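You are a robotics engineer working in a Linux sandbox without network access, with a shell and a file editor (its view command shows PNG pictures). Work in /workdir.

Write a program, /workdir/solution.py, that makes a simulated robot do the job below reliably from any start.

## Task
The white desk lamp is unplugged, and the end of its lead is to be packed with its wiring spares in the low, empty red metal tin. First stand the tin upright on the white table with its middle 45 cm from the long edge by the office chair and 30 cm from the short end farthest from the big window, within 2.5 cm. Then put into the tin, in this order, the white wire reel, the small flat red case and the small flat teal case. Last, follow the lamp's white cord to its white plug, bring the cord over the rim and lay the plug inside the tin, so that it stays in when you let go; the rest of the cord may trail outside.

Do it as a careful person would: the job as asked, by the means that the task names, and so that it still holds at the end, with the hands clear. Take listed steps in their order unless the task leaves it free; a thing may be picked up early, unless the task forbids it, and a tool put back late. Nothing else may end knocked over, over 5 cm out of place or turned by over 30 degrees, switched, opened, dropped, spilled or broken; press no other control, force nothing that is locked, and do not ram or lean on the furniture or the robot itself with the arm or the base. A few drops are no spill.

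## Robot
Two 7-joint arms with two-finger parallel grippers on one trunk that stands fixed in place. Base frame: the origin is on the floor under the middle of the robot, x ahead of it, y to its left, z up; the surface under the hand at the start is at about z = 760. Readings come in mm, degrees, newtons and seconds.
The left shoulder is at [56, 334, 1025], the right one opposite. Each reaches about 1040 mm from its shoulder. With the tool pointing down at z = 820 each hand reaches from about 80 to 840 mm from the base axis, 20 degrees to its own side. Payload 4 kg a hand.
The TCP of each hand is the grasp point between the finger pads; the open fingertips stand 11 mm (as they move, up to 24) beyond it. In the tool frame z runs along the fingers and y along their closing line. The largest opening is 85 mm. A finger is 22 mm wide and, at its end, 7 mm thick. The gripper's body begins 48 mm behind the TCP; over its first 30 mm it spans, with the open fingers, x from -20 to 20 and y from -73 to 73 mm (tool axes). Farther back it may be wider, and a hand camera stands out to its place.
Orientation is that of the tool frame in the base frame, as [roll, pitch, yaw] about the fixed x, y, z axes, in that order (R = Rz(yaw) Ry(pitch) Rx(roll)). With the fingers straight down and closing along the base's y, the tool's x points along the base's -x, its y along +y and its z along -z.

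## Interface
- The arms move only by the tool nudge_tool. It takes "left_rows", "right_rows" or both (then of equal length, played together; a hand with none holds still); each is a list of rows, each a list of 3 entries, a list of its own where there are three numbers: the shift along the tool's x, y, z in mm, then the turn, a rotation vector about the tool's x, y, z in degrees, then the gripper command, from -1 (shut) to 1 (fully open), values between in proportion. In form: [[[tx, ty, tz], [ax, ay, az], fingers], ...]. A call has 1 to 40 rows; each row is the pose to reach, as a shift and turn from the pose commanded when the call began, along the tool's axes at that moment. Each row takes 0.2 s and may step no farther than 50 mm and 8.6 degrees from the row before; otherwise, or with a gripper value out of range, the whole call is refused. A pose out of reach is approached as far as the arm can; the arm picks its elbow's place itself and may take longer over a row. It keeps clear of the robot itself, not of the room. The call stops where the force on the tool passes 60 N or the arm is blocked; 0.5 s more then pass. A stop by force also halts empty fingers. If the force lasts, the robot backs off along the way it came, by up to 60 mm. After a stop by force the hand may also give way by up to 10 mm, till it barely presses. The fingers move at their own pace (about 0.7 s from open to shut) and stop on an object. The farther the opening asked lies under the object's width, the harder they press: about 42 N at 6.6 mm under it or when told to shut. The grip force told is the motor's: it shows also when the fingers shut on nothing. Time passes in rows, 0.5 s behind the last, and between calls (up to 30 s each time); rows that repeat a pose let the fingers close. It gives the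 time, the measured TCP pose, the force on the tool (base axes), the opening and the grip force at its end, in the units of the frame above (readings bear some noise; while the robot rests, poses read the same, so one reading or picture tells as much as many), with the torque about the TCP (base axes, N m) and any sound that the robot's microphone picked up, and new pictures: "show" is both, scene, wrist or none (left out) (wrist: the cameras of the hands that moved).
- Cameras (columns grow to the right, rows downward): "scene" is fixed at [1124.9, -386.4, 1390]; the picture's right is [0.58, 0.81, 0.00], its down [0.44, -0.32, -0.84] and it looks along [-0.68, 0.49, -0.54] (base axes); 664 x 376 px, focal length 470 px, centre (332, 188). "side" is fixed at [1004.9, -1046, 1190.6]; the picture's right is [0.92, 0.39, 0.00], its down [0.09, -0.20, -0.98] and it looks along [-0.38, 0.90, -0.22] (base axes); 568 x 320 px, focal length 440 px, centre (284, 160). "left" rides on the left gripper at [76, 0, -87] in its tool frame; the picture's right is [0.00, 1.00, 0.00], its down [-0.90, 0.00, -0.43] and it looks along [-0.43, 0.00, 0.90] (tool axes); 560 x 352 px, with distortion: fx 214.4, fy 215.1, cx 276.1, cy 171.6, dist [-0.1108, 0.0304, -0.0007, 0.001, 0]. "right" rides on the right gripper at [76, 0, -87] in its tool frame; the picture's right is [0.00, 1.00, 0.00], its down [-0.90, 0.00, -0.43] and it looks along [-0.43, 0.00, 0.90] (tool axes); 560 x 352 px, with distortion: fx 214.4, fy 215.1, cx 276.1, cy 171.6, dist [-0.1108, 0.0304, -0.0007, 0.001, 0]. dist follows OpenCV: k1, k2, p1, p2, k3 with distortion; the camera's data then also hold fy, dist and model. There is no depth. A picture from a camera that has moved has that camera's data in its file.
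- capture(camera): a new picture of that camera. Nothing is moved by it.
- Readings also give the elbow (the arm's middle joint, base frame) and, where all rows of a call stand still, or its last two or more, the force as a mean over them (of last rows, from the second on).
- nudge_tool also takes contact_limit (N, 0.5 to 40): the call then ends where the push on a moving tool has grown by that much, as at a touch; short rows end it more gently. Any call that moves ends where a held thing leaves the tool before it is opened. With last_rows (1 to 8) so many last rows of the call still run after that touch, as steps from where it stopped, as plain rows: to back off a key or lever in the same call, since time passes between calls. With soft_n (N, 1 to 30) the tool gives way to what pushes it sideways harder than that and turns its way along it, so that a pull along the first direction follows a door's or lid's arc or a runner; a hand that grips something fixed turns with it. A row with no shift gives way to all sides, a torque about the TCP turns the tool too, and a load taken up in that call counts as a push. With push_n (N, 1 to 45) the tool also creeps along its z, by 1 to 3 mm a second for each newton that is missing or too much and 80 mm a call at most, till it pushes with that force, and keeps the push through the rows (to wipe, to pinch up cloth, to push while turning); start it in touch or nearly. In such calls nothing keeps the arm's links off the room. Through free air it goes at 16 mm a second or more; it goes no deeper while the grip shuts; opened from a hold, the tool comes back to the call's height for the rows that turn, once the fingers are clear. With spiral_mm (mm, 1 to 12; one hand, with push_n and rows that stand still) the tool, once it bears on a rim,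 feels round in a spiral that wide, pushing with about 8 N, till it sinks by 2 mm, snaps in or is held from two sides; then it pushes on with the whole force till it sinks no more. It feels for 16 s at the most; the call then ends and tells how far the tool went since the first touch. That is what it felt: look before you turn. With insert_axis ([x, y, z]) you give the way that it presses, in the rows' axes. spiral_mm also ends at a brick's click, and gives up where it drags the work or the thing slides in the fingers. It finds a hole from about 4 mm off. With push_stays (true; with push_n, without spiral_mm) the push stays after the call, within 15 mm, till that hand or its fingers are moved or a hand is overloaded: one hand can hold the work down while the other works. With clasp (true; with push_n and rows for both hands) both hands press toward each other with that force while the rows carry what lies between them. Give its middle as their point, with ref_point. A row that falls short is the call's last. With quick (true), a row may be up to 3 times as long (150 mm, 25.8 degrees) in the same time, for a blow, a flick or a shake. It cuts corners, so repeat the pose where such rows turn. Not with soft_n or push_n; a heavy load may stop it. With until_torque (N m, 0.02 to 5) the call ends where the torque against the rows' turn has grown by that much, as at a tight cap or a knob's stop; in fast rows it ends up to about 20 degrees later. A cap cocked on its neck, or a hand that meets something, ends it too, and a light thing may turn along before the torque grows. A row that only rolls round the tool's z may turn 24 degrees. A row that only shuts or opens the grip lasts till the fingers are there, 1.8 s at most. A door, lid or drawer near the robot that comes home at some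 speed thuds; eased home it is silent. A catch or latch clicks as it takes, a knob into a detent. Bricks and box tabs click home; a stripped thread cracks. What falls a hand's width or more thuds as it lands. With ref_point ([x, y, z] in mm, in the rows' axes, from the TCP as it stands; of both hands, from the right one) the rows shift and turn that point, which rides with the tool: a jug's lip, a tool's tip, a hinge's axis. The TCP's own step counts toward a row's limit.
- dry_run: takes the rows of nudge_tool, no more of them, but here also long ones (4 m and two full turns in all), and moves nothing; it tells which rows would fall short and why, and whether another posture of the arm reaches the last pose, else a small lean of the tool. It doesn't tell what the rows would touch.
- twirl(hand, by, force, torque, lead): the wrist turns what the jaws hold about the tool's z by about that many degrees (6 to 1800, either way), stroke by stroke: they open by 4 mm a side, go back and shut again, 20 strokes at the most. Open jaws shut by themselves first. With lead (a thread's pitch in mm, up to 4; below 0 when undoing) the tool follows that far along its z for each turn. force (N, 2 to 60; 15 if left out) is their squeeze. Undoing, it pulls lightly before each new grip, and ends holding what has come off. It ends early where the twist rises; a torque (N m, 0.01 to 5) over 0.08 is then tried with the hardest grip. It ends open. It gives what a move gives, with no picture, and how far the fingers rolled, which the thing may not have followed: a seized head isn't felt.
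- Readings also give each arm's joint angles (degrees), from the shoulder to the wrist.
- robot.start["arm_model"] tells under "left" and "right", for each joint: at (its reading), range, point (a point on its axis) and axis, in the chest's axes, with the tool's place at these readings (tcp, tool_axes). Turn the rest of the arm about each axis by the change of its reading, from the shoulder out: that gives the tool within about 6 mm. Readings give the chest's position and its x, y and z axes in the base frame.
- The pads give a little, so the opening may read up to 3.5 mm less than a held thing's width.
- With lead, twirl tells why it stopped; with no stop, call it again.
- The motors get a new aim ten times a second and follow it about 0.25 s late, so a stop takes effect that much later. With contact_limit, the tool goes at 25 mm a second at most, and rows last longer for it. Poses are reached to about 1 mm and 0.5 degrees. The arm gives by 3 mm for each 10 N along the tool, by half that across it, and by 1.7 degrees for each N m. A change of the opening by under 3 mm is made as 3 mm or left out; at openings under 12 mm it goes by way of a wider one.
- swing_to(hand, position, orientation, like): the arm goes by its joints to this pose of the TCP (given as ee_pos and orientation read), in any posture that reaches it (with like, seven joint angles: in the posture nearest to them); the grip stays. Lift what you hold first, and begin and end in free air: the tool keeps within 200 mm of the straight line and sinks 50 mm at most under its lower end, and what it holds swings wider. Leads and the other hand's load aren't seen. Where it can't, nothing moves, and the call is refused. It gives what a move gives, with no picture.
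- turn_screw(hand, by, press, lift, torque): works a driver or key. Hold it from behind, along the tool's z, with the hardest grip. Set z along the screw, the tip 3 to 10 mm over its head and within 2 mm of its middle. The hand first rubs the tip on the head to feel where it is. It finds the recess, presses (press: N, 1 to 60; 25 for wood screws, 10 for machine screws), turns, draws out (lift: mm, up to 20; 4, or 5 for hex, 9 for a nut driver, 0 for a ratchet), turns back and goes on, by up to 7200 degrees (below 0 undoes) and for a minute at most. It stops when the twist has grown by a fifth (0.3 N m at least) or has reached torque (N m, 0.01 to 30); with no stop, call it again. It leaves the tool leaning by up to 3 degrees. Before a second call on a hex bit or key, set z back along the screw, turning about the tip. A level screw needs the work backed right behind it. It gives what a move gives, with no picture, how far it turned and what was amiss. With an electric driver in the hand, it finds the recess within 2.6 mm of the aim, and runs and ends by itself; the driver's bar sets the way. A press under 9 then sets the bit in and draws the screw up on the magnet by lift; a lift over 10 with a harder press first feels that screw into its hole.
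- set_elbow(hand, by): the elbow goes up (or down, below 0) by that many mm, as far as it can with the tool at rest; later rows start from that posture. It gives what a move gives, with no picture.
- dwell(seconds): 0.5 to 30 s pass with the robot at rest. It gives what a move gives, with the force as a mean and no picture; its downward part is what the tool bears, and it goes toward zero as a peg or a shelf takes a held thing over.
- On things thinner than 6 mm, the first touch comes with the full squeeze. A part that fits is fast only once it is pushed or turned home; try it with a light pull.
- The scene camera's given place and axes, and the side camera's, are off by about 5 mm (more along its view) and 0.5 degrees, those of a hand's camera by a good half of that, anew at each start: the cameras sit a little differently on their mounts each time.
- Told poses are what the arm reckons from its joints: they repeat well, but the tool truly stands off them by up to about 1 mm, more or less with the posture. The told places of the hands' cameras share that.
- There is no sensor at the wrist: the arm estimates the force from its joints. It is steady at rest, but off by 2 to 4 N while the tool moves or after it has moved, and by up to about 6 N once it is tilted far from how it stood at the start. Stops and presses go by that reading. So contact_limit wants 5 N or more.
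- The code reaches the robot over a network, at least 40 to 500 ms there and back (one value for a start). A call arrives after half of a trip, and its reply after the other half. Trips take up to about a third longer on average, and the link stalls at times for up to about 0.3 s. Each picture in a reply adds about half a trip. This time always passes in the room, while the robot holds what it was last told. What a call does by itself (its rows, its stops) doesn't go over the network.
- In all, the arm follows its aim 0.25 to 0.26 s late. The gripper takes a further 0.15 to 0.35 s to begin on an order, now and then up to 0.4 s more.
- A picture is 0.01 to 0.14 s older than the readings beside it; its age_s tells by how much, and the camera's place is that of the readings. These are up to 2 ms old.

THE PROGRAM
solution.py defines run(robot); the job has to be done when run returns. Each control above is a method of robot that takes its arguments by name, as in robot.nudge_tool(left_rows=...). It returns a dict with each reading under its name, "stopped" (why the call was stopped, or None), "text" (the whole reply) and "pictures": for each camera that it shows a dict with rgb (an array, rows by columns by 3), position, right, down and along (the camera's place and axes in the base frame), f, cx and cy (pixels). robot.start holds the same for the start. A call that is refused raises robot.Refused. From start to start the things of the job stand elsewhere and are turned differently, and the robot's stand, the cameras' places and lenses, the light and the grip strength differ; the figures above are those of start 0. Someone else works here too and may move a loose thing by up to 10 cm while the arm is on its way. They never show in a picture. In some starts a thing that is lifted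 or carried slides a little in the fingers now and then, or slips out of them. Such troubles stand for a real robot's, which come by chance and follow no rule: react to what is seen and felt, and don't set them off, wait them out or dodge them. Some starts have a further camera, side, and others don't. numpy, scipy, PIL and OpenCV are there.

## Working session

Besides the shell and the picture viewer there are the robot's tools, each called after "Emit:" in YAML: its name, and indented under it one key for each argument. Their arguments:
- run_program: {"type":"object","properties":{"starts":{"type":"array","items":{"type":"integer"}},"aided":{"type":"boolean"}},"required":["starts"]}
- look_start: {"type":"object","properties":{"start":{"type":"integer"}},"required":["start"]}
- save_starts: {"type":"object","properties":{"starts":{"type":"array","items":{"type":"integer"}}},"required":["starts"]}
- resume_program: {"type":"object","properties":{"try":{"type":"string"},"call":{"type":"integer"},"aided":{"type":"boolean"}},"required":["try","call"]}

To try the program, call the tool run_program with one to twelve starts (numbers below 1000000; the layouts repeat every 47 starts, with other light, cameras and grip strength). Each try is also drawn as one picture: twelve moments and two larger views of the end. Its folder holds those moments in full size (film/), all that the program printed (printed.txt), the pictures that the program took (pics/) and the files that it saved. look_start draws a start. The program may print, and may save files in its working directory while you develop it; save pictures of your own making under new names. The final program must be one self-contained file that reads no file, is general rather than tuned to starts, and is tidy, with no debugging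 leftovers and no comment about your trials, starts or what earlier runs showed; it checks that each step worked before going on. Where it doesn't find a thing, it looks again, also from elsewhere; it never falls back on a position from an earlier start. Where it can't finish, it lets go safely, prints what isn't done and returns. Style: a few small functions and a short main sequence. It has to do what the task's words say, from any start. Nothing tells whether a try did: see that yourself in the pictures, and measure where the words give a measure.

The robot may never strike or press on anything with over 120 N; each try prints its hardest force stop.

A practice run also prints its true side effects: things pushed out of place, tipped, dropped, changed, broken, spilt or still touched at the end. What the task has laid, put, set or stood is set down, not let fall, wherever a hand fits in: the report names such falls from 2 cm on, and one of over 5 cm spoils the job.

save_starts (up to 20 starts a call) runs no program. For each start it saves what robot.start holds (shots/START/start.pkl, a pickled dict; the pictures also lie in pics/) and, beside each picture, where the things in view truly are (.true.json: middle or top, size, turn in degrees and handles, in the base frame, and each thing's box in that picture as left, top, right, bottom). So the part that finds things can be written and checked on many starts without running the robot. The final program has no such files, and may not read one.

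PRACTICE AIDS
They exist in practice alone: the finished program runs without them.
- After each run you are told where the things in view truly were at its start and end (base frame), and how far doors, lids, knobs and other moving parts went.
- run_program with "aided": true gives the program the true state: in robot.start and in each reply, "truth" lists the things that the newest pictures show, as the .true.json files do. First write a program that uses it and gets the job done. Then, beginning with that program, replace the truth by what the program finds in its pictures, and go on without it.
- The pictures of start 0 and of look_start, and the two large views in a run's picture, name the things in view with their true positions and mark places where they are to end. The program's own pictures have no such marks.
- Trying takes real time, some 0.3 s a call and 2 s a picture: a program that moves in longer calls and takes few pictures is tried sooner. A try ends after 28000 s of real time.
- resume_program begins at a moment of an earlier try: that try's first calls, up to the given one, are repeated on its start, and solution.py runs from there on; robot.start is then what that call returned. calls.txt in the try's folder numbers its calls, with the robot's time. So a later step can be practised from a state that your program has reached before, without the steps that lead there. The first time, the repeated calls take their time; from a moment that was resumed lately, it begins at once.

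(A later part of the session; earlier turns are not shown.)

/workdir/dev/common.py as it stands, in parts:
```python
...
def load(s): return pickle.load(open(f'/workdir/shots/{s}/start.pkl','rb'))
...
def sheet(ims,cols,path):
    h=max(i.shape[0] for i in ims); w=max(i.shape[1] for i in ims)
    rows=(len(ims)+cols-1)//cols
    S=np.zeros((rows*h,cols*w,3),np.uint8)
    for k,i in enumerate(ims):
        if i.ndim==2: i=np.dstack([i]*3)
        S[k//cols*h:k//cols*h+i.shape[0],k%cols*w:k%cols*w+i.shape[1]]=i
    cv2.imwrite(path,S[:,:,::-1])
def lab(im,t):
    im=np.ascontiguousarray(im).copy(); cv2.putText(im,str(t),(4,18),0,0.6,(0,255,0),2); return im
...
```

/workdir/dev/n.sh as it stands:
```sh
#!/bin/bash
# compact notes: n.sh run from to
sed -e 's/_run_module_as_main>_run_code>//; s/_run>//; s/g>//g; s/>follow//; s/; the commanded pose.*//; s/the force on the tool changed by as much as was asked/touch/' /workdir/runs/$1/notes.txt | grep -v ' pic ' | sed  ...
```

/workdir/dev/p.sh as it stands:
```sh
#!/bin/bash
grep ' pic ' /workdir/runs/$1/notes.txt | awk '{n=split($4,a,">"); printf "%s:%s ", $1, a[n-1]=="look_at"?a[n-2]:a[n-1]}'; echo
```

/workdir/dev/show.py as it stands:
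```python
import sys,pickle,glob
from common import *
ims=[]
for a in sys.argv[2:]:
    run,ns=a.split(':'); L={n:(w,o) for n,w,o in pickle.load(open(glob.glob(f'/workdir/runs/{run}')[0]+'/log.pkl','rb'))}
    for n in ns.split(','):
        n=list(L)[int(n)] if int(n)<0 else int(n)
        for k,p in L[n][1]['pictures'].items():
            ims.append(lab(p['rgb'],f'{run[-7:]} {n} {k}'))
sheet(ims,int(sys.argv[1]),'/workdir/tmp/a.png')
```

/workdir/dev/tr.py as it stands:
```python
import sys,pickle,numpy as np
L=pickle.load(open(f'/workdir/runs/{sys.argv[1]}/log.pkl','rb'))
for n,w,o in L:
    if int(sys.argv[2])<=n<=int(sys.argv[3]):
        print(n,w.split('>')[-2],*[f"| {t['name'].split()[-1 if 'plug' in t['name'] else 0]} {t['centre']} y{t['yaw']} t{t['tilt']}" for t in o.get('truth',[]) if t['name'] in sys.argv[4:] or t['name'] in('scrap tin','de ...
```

```bash
cd /workdir/dev; grep -h -E '^bare' ../runs/0{09,10}_*/notes.txt | tr '\n' ';'; echo; ./n.sh 010_start14 | grep -E '^(bare|>>|TROUBLE|   fit)' | head -24 | cut -c1-120; ./p.sh 010_start14; ./p.sh 010_start9; ./n.sh 010_start9 | grep -B9 -A12 'TROUBLE the red' | cut -c1-190
```

```text
bare [2.2] 0.6;bare [2.1] 0.6;bare [2.] 0.5;bare [2.5] 0.9;bare [1.] 0.3;bare [0.3] 0.0;bare [0.4] 0.1;bare [1.4] 0.4;bare [1.2] 0.4;bare [2.2] 0.4;bare [2.3] 0.5;bare [8.] 0.3;bare [10.2] 0.4;bare [1.7] 0.3;bare [1.3] 0.3;bare [1.3] 0.3;bare [1.2] 0.3;bare [0.6] 0.1;bare [2.] 0.6;bare [0.8] 0.2;bare [1.3] 0.4;bare [1.6] 0.4;bare [1.4] 0.4;bare [0.8] 0.2;
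   fit tin 2 93 [778.9 -38.2] err [11.9 -4.2] -0.0
   fit reel 8 116 [568.2  27.9] err [ 8.2 -3.1] 0.0
   fit red case 3 88 [628.7 -89.4] err [ 9.7 -4.4] -0.6
   fit teal case 1 78 [ 690.6 -292.3] err [10.6 -7.3] 0.1
>> stand_tin
bare [2.3] 0.5
>> plan_move tin
   fit tin 1 7 [775.9 -19.9] err [ -0.1 -40.9] -0.0
   fit tin 1 120 [777.8   8.1] err [  1.8 -12.9] -0.0
TROUBLE the tin isn't as it was last seen
>> stand_tin
bare [8.] 0.3
>> fetch_plug
>> plan_move plug
bare [10.2] 0.4
>> fetch_plug
>> plan_move plug
>> plan_move tin
   fit tin 1 6 [779.6  12.9] err [ -2.4 -43.1] -0.0
   fit tin 1 109 [785.4  55.6] err [ 3.4 -0.4] -0.0
TROUBLE the tin isn't as it was last seen
>> stand_tin
bare [1.7] 0.3
>> plan_move tin
0: 4:search 7:cord_views 10:cord_views 13:cord_views 16:stand_tin 19:take 22:stand_tin 25:inspect_plug 28:inspect_plug 32:inspect_plug 35:take 39:take 52:stand_tin 56:inspect_plug 60:inspect_plug 66:inspect_plug 71:take 75:take 85:take 88:stand_tin 91:take 95:take 103:check_tin 105:take 109:take 115:pack 122:check_tin 124:take 126:take 130:take 136:pack 142:check_tin 145:take 149:take 158:take 162:take 168:pack 174:check_tin 176:inspect_plug 181:inspect_plug 186:inspect_plug 188:take 192:take 198:lay_plug 201:lay_plug 206:check_tin 209:cord_views 212:cord_views 215:cord_views 219:inspect_plug 223:inspect_plug 226:inspect_plug 229:stand_tin 232:take 238:stand_tin 241:take 247:stand_tin 250:take 
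0: 4:search 7:cord_views 10:cord_views 13:cord_views 16:stand_tin 20:take 24:take 33:check_tin 35:take 39:take 47:take 51:take 57:pack 63:check_tin 65:take 69:take 74:pack 84:take 88:take 93:pack 99:check_tin 101:take 105:take 114:take 118:take 123:pack 129:check_tin 131:inspect_plug 134:inspect_plug 136:inspect_plug 140:take 144:take 155:inspect_plug 160:inspect_plug 164:inspect_plug 166:take 170:take 177:lay_plug 180:lay_plug 185:check_tin 188:plug_in_tin 194:plug_in_tin 
70 work>pack>take>grip l t 126.4 [662.4, 28.7, 787.6] [-179.9, -12.2, 4.2] F [1.4, -1.3, 2.2] w 50.0 31.8 [35, 57, 11, 66, -3, 48, -32] 1254  
71 pack>take>move l t 128.6 [662.3, 27.9, 816.7] [-180.0, -12.1, 4.2] F [0.1, -1.5, -2.4] w 50.0 32.6 [35, 55, 11, 64, -3, 52, -32] 1268  
72 pack>travel>move l t 131.2 [669.0, 147.5, 940.0] [179.6, -12.3, -52.5] F [0.1, -1.3, -0.9] w 50.0 32.5 [6, 43, -13, 64, 1, 64, 37] 1332  
73 pack>travel>move l t 132.7 [784.1, 111.9, 867.1] [-179.8, -12.2, -52.5] F [-0.8, -0.3, -0.1] w 50.0 32.4 [12, 68, -10, 25, 2, 78, 37] 1182  
   fit tin 1 113 [782.4 109.2] err [-0.6 -1.8] -0.0
75 work>pack>move l t 134.1 [781.4, 111.1, 856.6] [-180.0, -11.7, -51.9] F [-0.7, -1.2, -0.3] w 50.0 32.8 [12, 68, -10, 26, 2, 76, 37] 1181  
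76 work>pack>feel l t 136.8 [784.9, 106.1, 828.4] [-179.8, -12.2, -52.5] F [-0.7, -0.4, -0.9] w 50.0 32.5 [12, 70, -10, 28, 2, 73, 37] 1170 stopped in row 10 (left hand): touch
short 15.8
77 work>pack>move l t 138.4 [781.5, 110.6, 872.6] [179.9, -11.7, -52.4] F [-0.7, 0.0, -1.0] w 50.0 32.3 [12, 68, -10, 23, 2, 80, 37] 1181  
TROUBLE the red case doesn't go down into the tin
78 work>recover>set_down>travel>move l t 140.1 [666.3, 145.9, 872.9] [180.0, -11.9, -52.5] F [-0.9, -0.2, 0.6] w 50.0 32.6 [7, 47, -12, 71, 2, 54, 37] 1314  
79 work>recover>set_down>travel>move l t 142.2 [539.7, 7.7, 812.4] [179.9, -11.9, -33.9] F [-0.5, 0.2, -1.4] w 50.0 32.6 [33, 43, -1, 91, 1, 34, 0] 1332  
80 work>recover>set_down>feel l t 143.9 [539.2, 8.4, 800.8] [179.9, -12.1, -33.9] F [0.0, -0.1, -0.5] w 50.0 32.4 [33, 44, -1, 92, 1, 32, 0] 1328 stopped in row 5 (left hand): touch
81 work>recover>set_down>let_go>grip l t 145.4 [539.2, 8.4, 800.8] [179.9, -12.1, -33.9] F [0.0, -0.1, -0.5] w 68.0 0.0 [33, 44, -1, 92, 1, 32, 0] 1328  
82 work>recover>set_down>let_go>move l t 147.2 [529.9, 14.7, 854.8] [179.9, -12.2, -33.9] F [-0.3, -1.1, -1.0] w 68.0 0.1 [33, 38, -1, 92, 1, 38, 0] 1357  
>> pack red case
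>> plan_move red case
   plan ('left', 72, 1.0, [314.0, 449.0, 24.0], 'mark', 24.8) 
83 pack>take>travel>move l t 148.7 [528.7, 16.4, 850.3] [179.9, -11.6, -34.4] F [-0.5, -0.9, -0.4] w 84.8 0.0 [33, 38, -1, 92, 1, 38, 0] 1355  
   fit red case 1 111 [549.3   0.6] err [ 0.3 -1.4] 0.1
85 work>pack>take>grip l t 150.5 [528.7, 16.4, 850.4] [179.9, -11.6, -34.4] F [-0.5, -0.9, -0.4] w 72.0 0.0 [33, 38, -1, 92, 1, 38, 0] 1355  
86 pack>take>move l t 151.3 [532.5, 11.9, 829.0] [-179.6, -12.1, -33.5] F [0.5, -1.8, 0.1] w 72.0 0.0 [34, 41, 0, 92, 1, 35, -2] 1344  
```

```bash
cd /workdir/dev; python tr.py 010_start9 65 93 "clip case" | sed 's/| plug.*//'; python show.py 3 010_start14:22,52,88 010_start9:69,74,93
```

```text
65 take | scrap [783.0, 111.0, 790.0] y50.0 t0 | clip [673.0, 30.0, 767.0] y-86.0 t0 
69 take | scrap [783.0, 111.0, 790.0] y50.0 t0 | clip [673.0, 30.0, 767.0] y-86.0 t0 
74 pack | scrap [783.0, 111.0, 790.0] y50.0 t0 | clip [789.0, 105.0, 834.0] y-143.0 t22 
84 take | scrap [783.0, 109.0, 790.0] y50.0 t0 | clip [549.0, 2.0, 767.0] y-124.0 t0 
88 take | scrap [783.0, 109.0, 790.0] y50.0 t0 | clip [549.0, 2.0, 767.0] y-124.0 t0 
93 pack | scrap [783.0, 109.0, 790.0] y50.0 t0 | clip [787.0, 101.0, 847.0] y-142.0 t0 
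```

View /workdir/tmp/a.png

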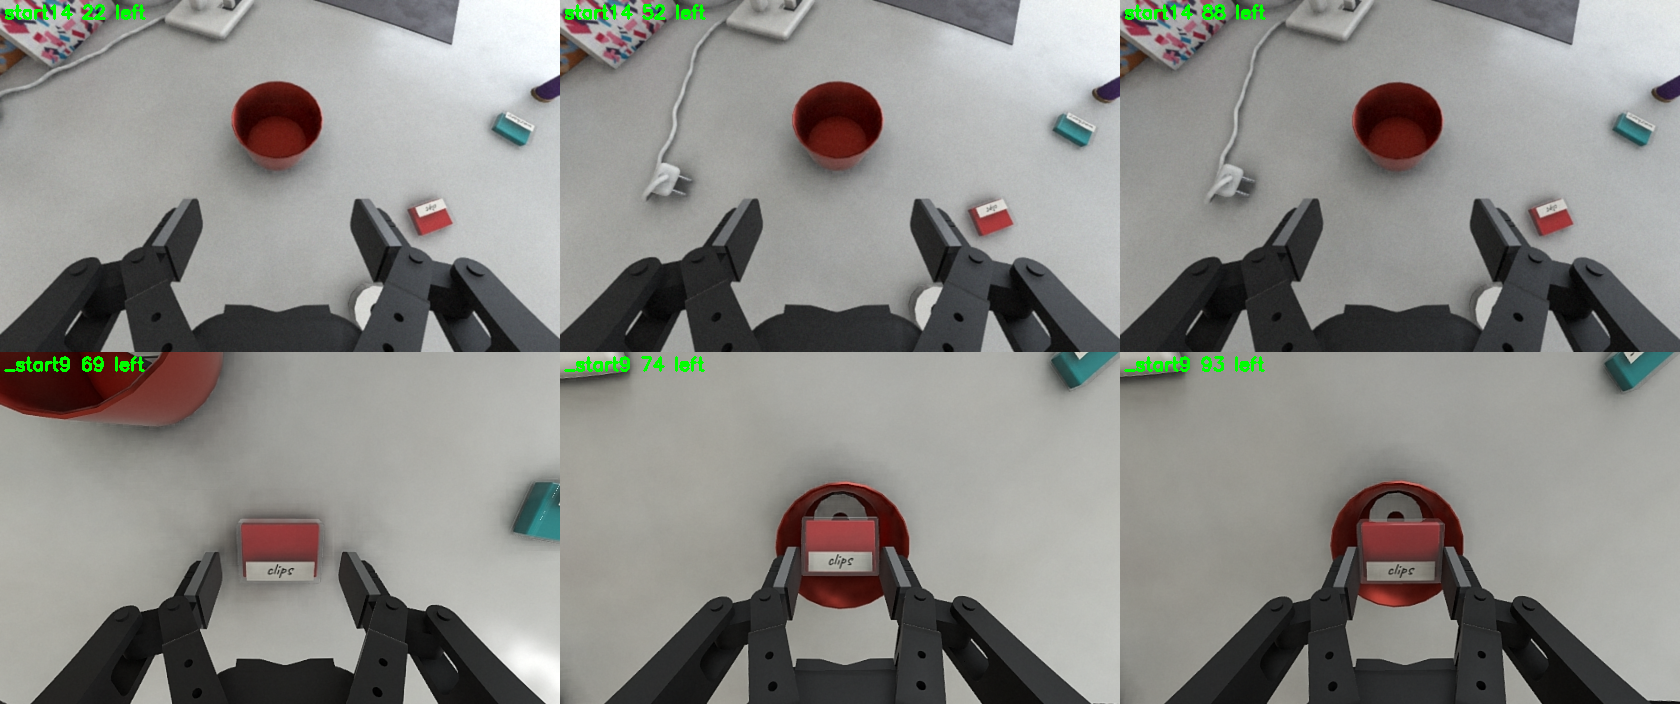

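```bash
cd /workdir/dev; python - <<'E'
import pickle
from common import *
ims=[]
def add(run,ns,crop=None):
    L={n:o for n,w,o in pickle.load(open(f'/workdir/runs/{run}/log.pkl','rb'))}
    for n in ns:
        n=list(L)[n] if n<0 else n
        ims.append(lab(cv2.resize(L[n]['pictures']['left']['rgb'],None,fx=1.4,fy=1.4,interpolation=cv2.INTER_CUBIC),f'{run} {n}'))
add('010_start14',[7,209]); add('010_start3',[7 if 0 else -9]); add('010_start13',[7]);
print([n for n,w,o in pickle.load(open('/workdir/runs/012_start14/log.pkl','rb'))])
add('012_start14',[4,7])
sheet(ims,2,'../tmp/a.png')
E
```

```text
[1, 4, 7, 10, 12, 14, 17, 19, 21, 23]
```

View /workdir/tmp/a.png

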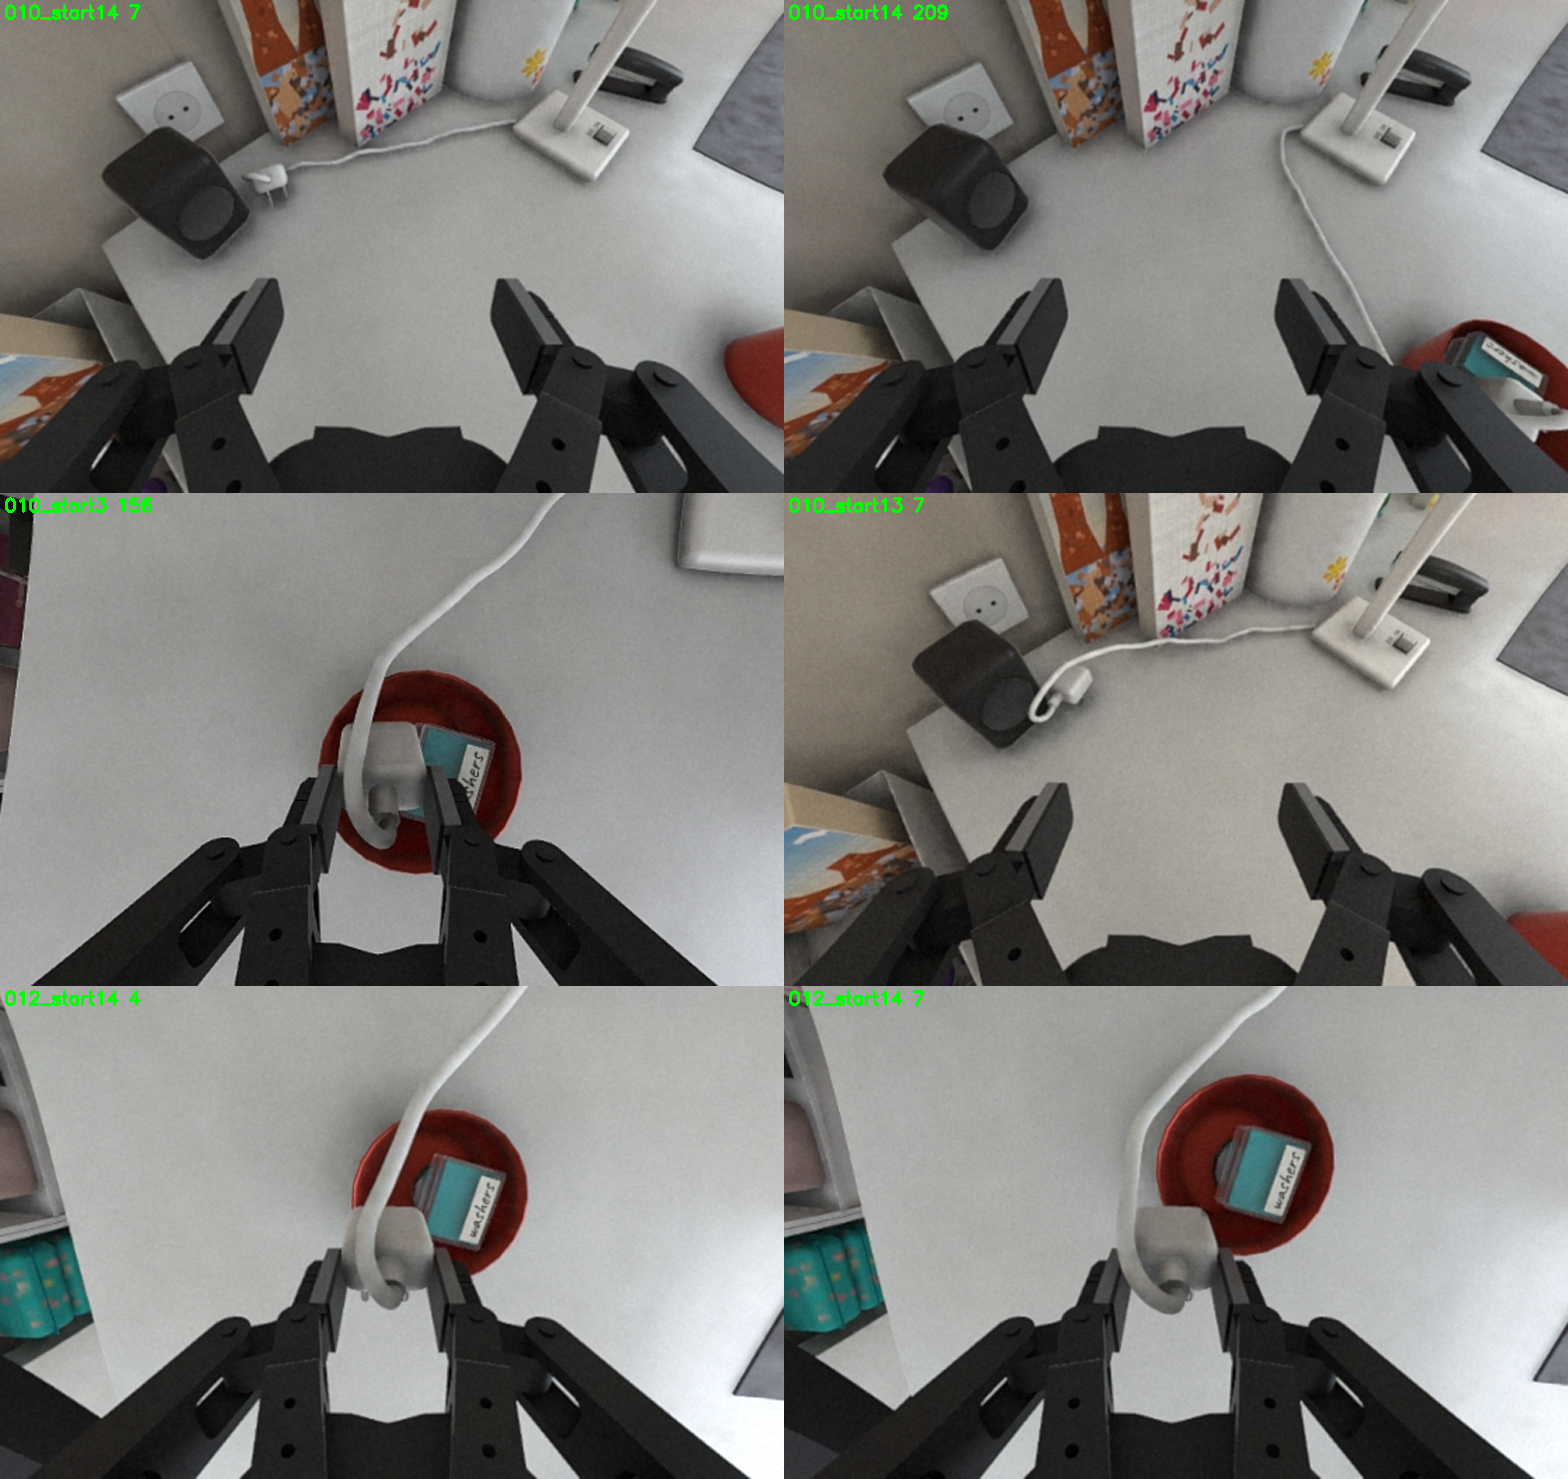

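```bash
cd /workdir; ls; wc -l src/*; cat dev/build.sh; cat dev/ed.py
```

```text
dev
pics
runs
shots
solution.py
src
start0
tmp
   94 src/a_head.py
   99 src/b_view.py
   90 src/c_things.py
  151 src/c_zplug.py
  145 src/d_arm.py
   53 src/e_room.py
  143 src/f_bench.py
  121 src/g_handle.py
  147 src/h_plug.py
  224 src/i_job.py
 1267 total
#!/bin/bash
cd /workdir
cat src/[a-z]_*.py dev/rec.py dev/wrap_.py "$@" > solution.py && python -c "import ast;ast.parse(open('solution.py').read())" && wc -l solution.py
def sub(path, old, new, count=1):
    s=open(path).read(); assert old in s, (path, old[:70]); open(path,'w').write(s.replace(old,new,count))
def cut(path, start, end, new):
    s=open(path).read(); a=s.index(start); b=s.index(end,a) if end else len(s); open(path,'w').write(s[:a]+new+s[b:])
A,B,C,P,D,R,F,G,H,J=['/workdir/src/'+n+'.py' for n in 'a_head b_view c_things c_zplug d_arm e_room f_bench g_handle h_plug i_job'.split()]
```

```bash
cd /workdir; cat src/a_head.py src/b_view.py src/c_things.py
```

```text
"""Stand the red tin at its place, pack the reel and the two cases into it and lay the lamp's plug in."""
from collections import Counter, namedtuple
from copy import copy
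from itertools import product

import cv2
import numpy as np
from scipy import ndimage
from scipy.spatial.transform import Rotation

TABLE = 760.0
UP = np.array([0.0, 0.0, 1.0])
SHOULDER = {"left": np.array([58.0, 334.0, 1025.0]), "right": np.array([58.0, -334.0, 1025.0])}
CAMERA = np.array([76.0, 0.0, -87.0])
Pose = namedtuple("Pose", "p R")


class Trouble(Exception):
    """A step went wrong; looking again and trying anew may mend it."""


# ---------------------------------------------------------------- geometry

def unit(v):
    return v / (np.linalg.norm(v, axis=-1, keepdims=True) + 1e-9)


def turn(axes, *angles):
    """The rotation by the angles about the axes; arrays of angles give arrays of rotations."""
    angles = np.stack(np.broadcast_arrays(*angles), -1)
    return Rotation.from_euler(axes, angles.reshape(-1, len(axes)), degrees=True).as_matrix().reshape(*angles.shape[:-1], 3, 3)


def wrap(angle):
    return (angle + 180) % 360 - 180


def heading_of(v):
    return np.degrees(np.arctan2(v[..., 1], v[..., 0]))


def apart(a, b):
    return float(np.hypot(a[0] - b[0], a[1] - b[1]))


def attitude(heading, tilt, lean=0.0):
    """The tool pointing down, tilted towards the heading and leant sideways, its camera ahead."""
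    return turn("ZXY", heading, lean, 180 - tilt) @ turn("z", 180)


def compose(a, b):
    return Pose(a.p + (a.R @ b.p[..., None])[..., 0], a.R @ b.R)


def inverse(a):
    return Pose(-a.R.T @ a.p, a.R.T)


def shifted(pose, by):
    return Pose(pose.p + by, pose.R)


def backed(pose, by):
    """The tool's pose drawn back along its fingers."""
    return shifted(pose, -by * pose.R[..., 2])


def upright(place, yaw):
    return Pose(np.array(place, float), turn("z", yaw))


def batch(poses):
    """Many poses as one, with arrays for its parts."""
    return Pose(*map(np.array, zip(*poses)))


def angle_between(a, b):
    return np.degrees(np.arccos(np.clip(((a.R * b.R).sum((-1, -2)) - 1) / 2, -1, 1)))


def between(a, b, step, angle):
    """Poses on the straight way from a to b, the last one being b."""
    spin = Rotation.from_matrix(a.R.T @ b.R).as_rotvec()
    count = int(max(np.linalg.norm(b.p - a.p) / step, np.degrees(np.linalg.norm(spin)) / angle)) + 1
    shares = np.arange(1, count + 1) / count
    turns = Rotation.from_rotvec(shares[:, None] * spin).as_matrix()
    return [Pose(a.p + (b.p - a.p) * s, a.R @ R) for s, R in zip(shares, turns)]


def path(start, goals, step, angle):
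    poses = [start]
    for goal in goals:
        poses += between(poses[-1], goal, step, angle)
    return poses[1:]

# ---------------------------------------------------------------- pictures

class View:
    """A hand camera's picture, as maps of brightness, red and teal in which the hand itself is blanked."""

    def __init__(self, picture, tool, opening, offset=np.zeros(3)):
        self.picture, self.tool = picture, tool
        self.eye = np.array(picture["position"]) + tool.R @ offset
        self.axes = np.array([picture["right"], picture["down"], picture["along"]])
        self.focal = np.array([picture["f"], picture.get("fy", picture["f"])])
        self.centre = np.array([picture["cx"], picture["cy"]])
        rgb = cv2.GaussianBlur(picture["rgb"].astype(np.float32), (0, 0), 0.7) + 8
        pale = rgb[(rgb.min(2) > 0.72 * rgb.max(2)) & (rgb.min(2) > 90) & (rgb.max(2) < 250)]
        tint = np.median(pale / pale.mean(1, keepdims=True), axis=0) if len(pale) else np.float32([1, 1, 1])
        red, green, blue = np.log(rgb / tint).transpose(2, 0, 1)
        self.hidden = self.hand_pixels(opening)
        self.grey = np.minimum(np.minimum(red, green), blue)
        self.maps = {"grey": self.grey, "red": np.clip(red - np.maximum(green, blue) - np.abs(green - blue) / 2, 0, 0.7),
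                     "teal": np.clip(np.minimum(green, blue) - red, 0, 0.5)}
        self.maps["pale"] = np.where(self.maps["red"] + self.maps["teal"] < 0.25, self.grey, np.float32(np.nan))
        self.hide(self.hidden)

    def hide(self, pixels):
        self.hidden = self.hidden | pixels
        self.maps = {name: np.where(self.hidden, np.float32(np.nan), image) for name, image in self.maps.items()}

    def without(self, tone, points):
        """A map in which the body spanned by the points is blanked."""
        image = self.maps[tone].copy()
        cv2.fillConvexPoly(image, self.hull(points), np.nan)
        return image

    def hull(self, points):
        return cv2.convexHull(np.clip(self.project(points), -3000, 3000).astype(np.int32))

    def bend(self, x, y):
        k1, k2, p1, p2, k3 = self.picture["dist"]
        r = x * x + y * y
        gain = 1 + r * (k1 + r * (k2 + r * k3))
        return x * gain + 2 * p1 * x * y + p2 * (r + 2 * x * x), y * gain + 2 * p2 * x * y + p1 * (r + 2 * y * y)

    def project(self, points):
        local = (points - self.eye) @ self.axes.T
        depth = np.maximum(local[..., 2], 1.0)
        return np.stack(self.bend(local[..., 0] / depth, local[..., 1] / depth), -1) * self.focal + self.centre

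    def on_plane(self, pixels, height):
        """Where the pixels' rays meet a level plane (behind the camera for rays that rise)."""
        seen = (pixels - self.centre) / self.focal
        true = seen
        for _ in range(20):
            true = true + seen - np.stack(self.bend(true[..., 0], true[..., 1]), -1)
        rays = true @ self.axes[:2] + self.axes[2]
        return self.eye + rays * (height - self.eye[2]) / rays[..., 2:]

    def hand_pixels(self, opening):
        tip, half = fingertip(opening), opening / 2
        pad = [(x, half + y, tip + z) for x in (-12.5, 12.5) for y, z in [(-1.5, 1.5), (9, 1.5), (12, -18), (12, -40), (-1.5, -40)]]
        link = [(x, y, z) for x in (-16, 18) for y, z in [(half - 5, tip - 43), (half + 26, tip - 46), (62, -76), (8, -76)]]
        palm = [(x, y, z) for x in (-30, 28) for y in (-30, 30) for z in (-58, -76)]
        mask = np.zeros(self.picture["rgb"].shape[:2], np.uint8)
        for part, jaw in product((pad, link, palm), (-1, 1)):
            cv2.fillConvexPoly(mask, self.hull(self.tool.p + np.array(part) * [1, jaw, 1] @ self.tool.R.T), 1)
        return mask > 0

    def millimetres(self, point):
        """The size of a pixel at a point."""
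        return np.linalg.norm(point - self.eye) / self.focal[0]


def sample(image, pixels):
    """The image's values at the pixels; NaN outside it."""
    flat = np.clip(pixels.reshape(-1, 2), -9, 9999).astype(np.float32)
    grid = np.pad(flat, [(0, -len(flat) % 1024), (0, 0)]).reshape(-1, 1024, 2)
    values = cv2.remap(image, grid, None, cv2.INTER_LINEAR, borderValue=np.nan)
    return values.ravel()[:len(flat)].reshape(pixels.shape[:-1])


def contrast(view, image, points, normals, gap):
    """By how much the image is higher just inside the edge points than just outside."""
    return sample(image, view.project(points - gap * normals)) - sample(image, view.project(points + gap * normals))


def refine(score, C, R, spread, shifts, spins, rounds=9, keep=1):
    """Improve a batch of poses by random steps that shrink; gives the best ones first."""
    random = np.random.default_rng(0)
    for size in np.geomspace(spread, 0.5, rounds):
        steps = size * random.random((len(C), 24, 1)) * (np.arange(24) > 0)[:, None]
        moves = steps * random.normal(size=(len(C), 24, len(shifts))) @ shifts
        twists = 0.05 * steps * random.normal(size=(len(C), 24, len(spins))) @ spins
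        C = (C[:, None] + moves).reshape(-1, 3)
        R = Rotation.from_rotvec(twists.reshape(-1, 3)).as_matrix() @ np.repeat(R, 24, axis=0)
        scores = score(C, R, size).reshape(-1, 24)
        order = np.argsort(-scores.max(1))[:max(keep, int(0.7 * len(scores)))]
        best = order * 24 + scores.argmax(1)[order]
        C, R, scores = C[best], R[best], scores.ravel()[best]
    return C, R, scores


# ---------------------------------------------------------------- finding the tin, the reel and the cases

def circle(radius, height, count, sense=1.0):
    """Edge points and their outward normals, as rows of six."""
    angles = np.linspace(0, 2 * np.pi, count, endpoint=False)
    out = np.c_[np.cos(angles), np.sin(angles), 0 * angles]
    return np.c_[radius * out + height * UP, sense * out]


def line(start, end, normal, count):
    return np.c_[np.linspace(start, end, count), np.tile(normal, (count, 1))]


CASE_EDGES = np.concatenate(
    [line((17.5, -21, 7), (17.5, 21, 7), (1, 0, 0), 10), line((-3.2, -18, 14), (-3.2, 18, 14), (-1, 0, 0), 8)]
    + [line((-1, 23.4 * side, 7), (15, 23.4 * side, 7), (0, side, 0), 5) for side in (-1, 1)]
    + [line((-14, 20 * side, 14), (-6, 20 * side, 14), (0, -side, 0), 3) for side in (-1, 1)]
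    + [line((-14, 23.6 * side, 7), (-6, 23.6 * side, 7), (0, side, 0), 3) for side in (-1, 1)])

Kind = namedtuple("Kind", "tone spot edges half rounding width sure")
KINDS = {
    "tin": Kind("red", (42, 64, 80, 1), circle(49.5, 60, 48), (50, 50, 30), 50, 6, 0.6),
    "reel": Kind("pale", (6, 11, 21, -1), np.r_[circle(7.3, 20, 20, -1), circle(23.8, 20, 24)], (24, 24, 10), 24, 48, 0.8),
    "red case": Kind("red", (12, 34, 42, 1), CASE_EDGES, (19, 25, 7), 2, 50, 0.63),
    "teal case": Kind("teal", (12, 34, 42, 1), CASE_EDGES, (19, 25, 7), 2, 50, 0.56),
    "plug": Kind("grey", None, None, (22, 22, 22), 10, 36, 1.2),
}
SPARES = ("reel", "red case", "teal case")


def spots(view, image, spot, height, table, area, count):
    """The places on the table where a disc stands out most from the ring round it."""
    u, v = np.meshgrid(np.arange(-40, area[0] + 40, 2.0), np.arange(-40, area[1] + 40, 2.0))
    points = table.p + np.stack([u, v, 0 * u + height], -1) @ table.R.T
    plan = sample(image, view.project(points))
    behind = (view.eye + (points - view.eye) * (view.eye[2] - TABLE) / (view.eye[2] - TABLE - height) - table.p) @ table.R
    known = np.isfinite(plan) & (behind[..., :2].min(-1) > 4)
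    disc, inner, outer, sense = spot
    radius = 2 * np.hypot(*np.mgrid[-(outer // 2):outer // 2 + 1, -(outer // 2):outer // 2 + 1])
    means = []
    for part in (radius <= disc, (radius >= inner) & (radius <= outer)):
        kernel = np.float32(part / part.sum())
        share = cv2.filter2D(np.float32(known), -1, kernel, borderType=cv2.BORDER_CONSTANT)
        total = cv2.filter2D(np.where(known, plan, np.float32(0)), -1, kernel, borderType=cv2.BORDER_CONSTANT)
        means.append(np.where(share > 0.4, total / np.maximum(share, 0.4), np.nan))
    response = np.nan_to_num(sense * (means[0] - means[1])) * (u > 0) * (v > 0) * (u < area[0]) * (v < area[1])
    peaks = (response == ndimage.maximum_filter(response, 15)) & (response > 0.03)
    return points[peaks][np.argsort(-response[peaks])[:count]] - height * UP


def edge_score(view, image, edges):
    def score(C, R, size):
        points = C[:, None] + edges[:, :3] @ R.transpose(0, 2, 1)
        normals = edges[:, 3:] @ R.transpose(0, 2, 1)
        steps = contrast(view, image, points, normals, max(size, 1.3 * view.millimetres(C[0])))
        marks = np.sign(steps) * np.log1p(np.abs(steps) / 0.06) / 2
        return np.nansum(marks, 1) / np.maximum(np.isfinite(marks).sum(1), 0.6 * len(edges))
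    return score


def fit(view, image, name, places, spread=6.0):
    """The pose near one of the places in which the thing's edges suit the picture best, and how well."""
    yaws = range(0, 360, 30) if "case" in name else [0]
    C = np.repeat(places, len(yaws), axis=0)
    R = np.array([turn("z", yaw) for yaw in yaws] * len(places))
    if "case" in name:
        C = C - 6 * R[:, :, 0]
    C, R, scores = refine(edge_score(view, image, KINDS[name].edges), C, R, spread, np.eye(3)[:2], UP[None], keep=3)
    return Pose(C[0], R[0] if "case" in name else np.eye(3)), scores[0]


def camera_offset(view, opening):
    """How far the hand's camera truly sits from its told place (tool axes), judged by the outline of the fingertips."""
    tip, half = fingertip(opening) - 1, opening / 2 + 0.7
    edges = np.concatenate([line((11, half + 1, tip), (11, half + 6, tip), (0, 0, 1), 4),
                            line((8, half, tip), (-6, half, tip), (0, -1, 0), 4),
                            line((-11, half, tip - 3), (-11, half, tip - 30), (-1, 0, 0), 4),
                            line((11, half + 7, tip - 2), (11, half + 7, tip - 12), (0, 1, 0), 4)])
    edges = np.r_[edges, edges * [1, -1, 1, 1, -1, 1]]

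    def score(C, R, size):
        points = C[:, None] + edges[:, :3] @ view.tool.R.T
        steps = contrast(view, -view.grey, points, edges[:, 3:] @ view.tool.R.T, max(size, 0.8))
        return np.sqrt(np.clip(np.nan_to_num(steps), 0, 0.8)).mean(1)

    C = view.tool.p + np.array(list(product(np.arange(-8, 8.1, 1.6), repeat=3)))
    C = C[np.argsort(-score(C, None, 1.2))[:12]]
    C, _, scores = refine(score, C, np.tile(np.eye(3), (12, 1, 1)), 1.2, np.eye(3), np.zeros((1, 3)))
    return (view.tool.p - C[0]) @ view.tool.R, scores[0]
```

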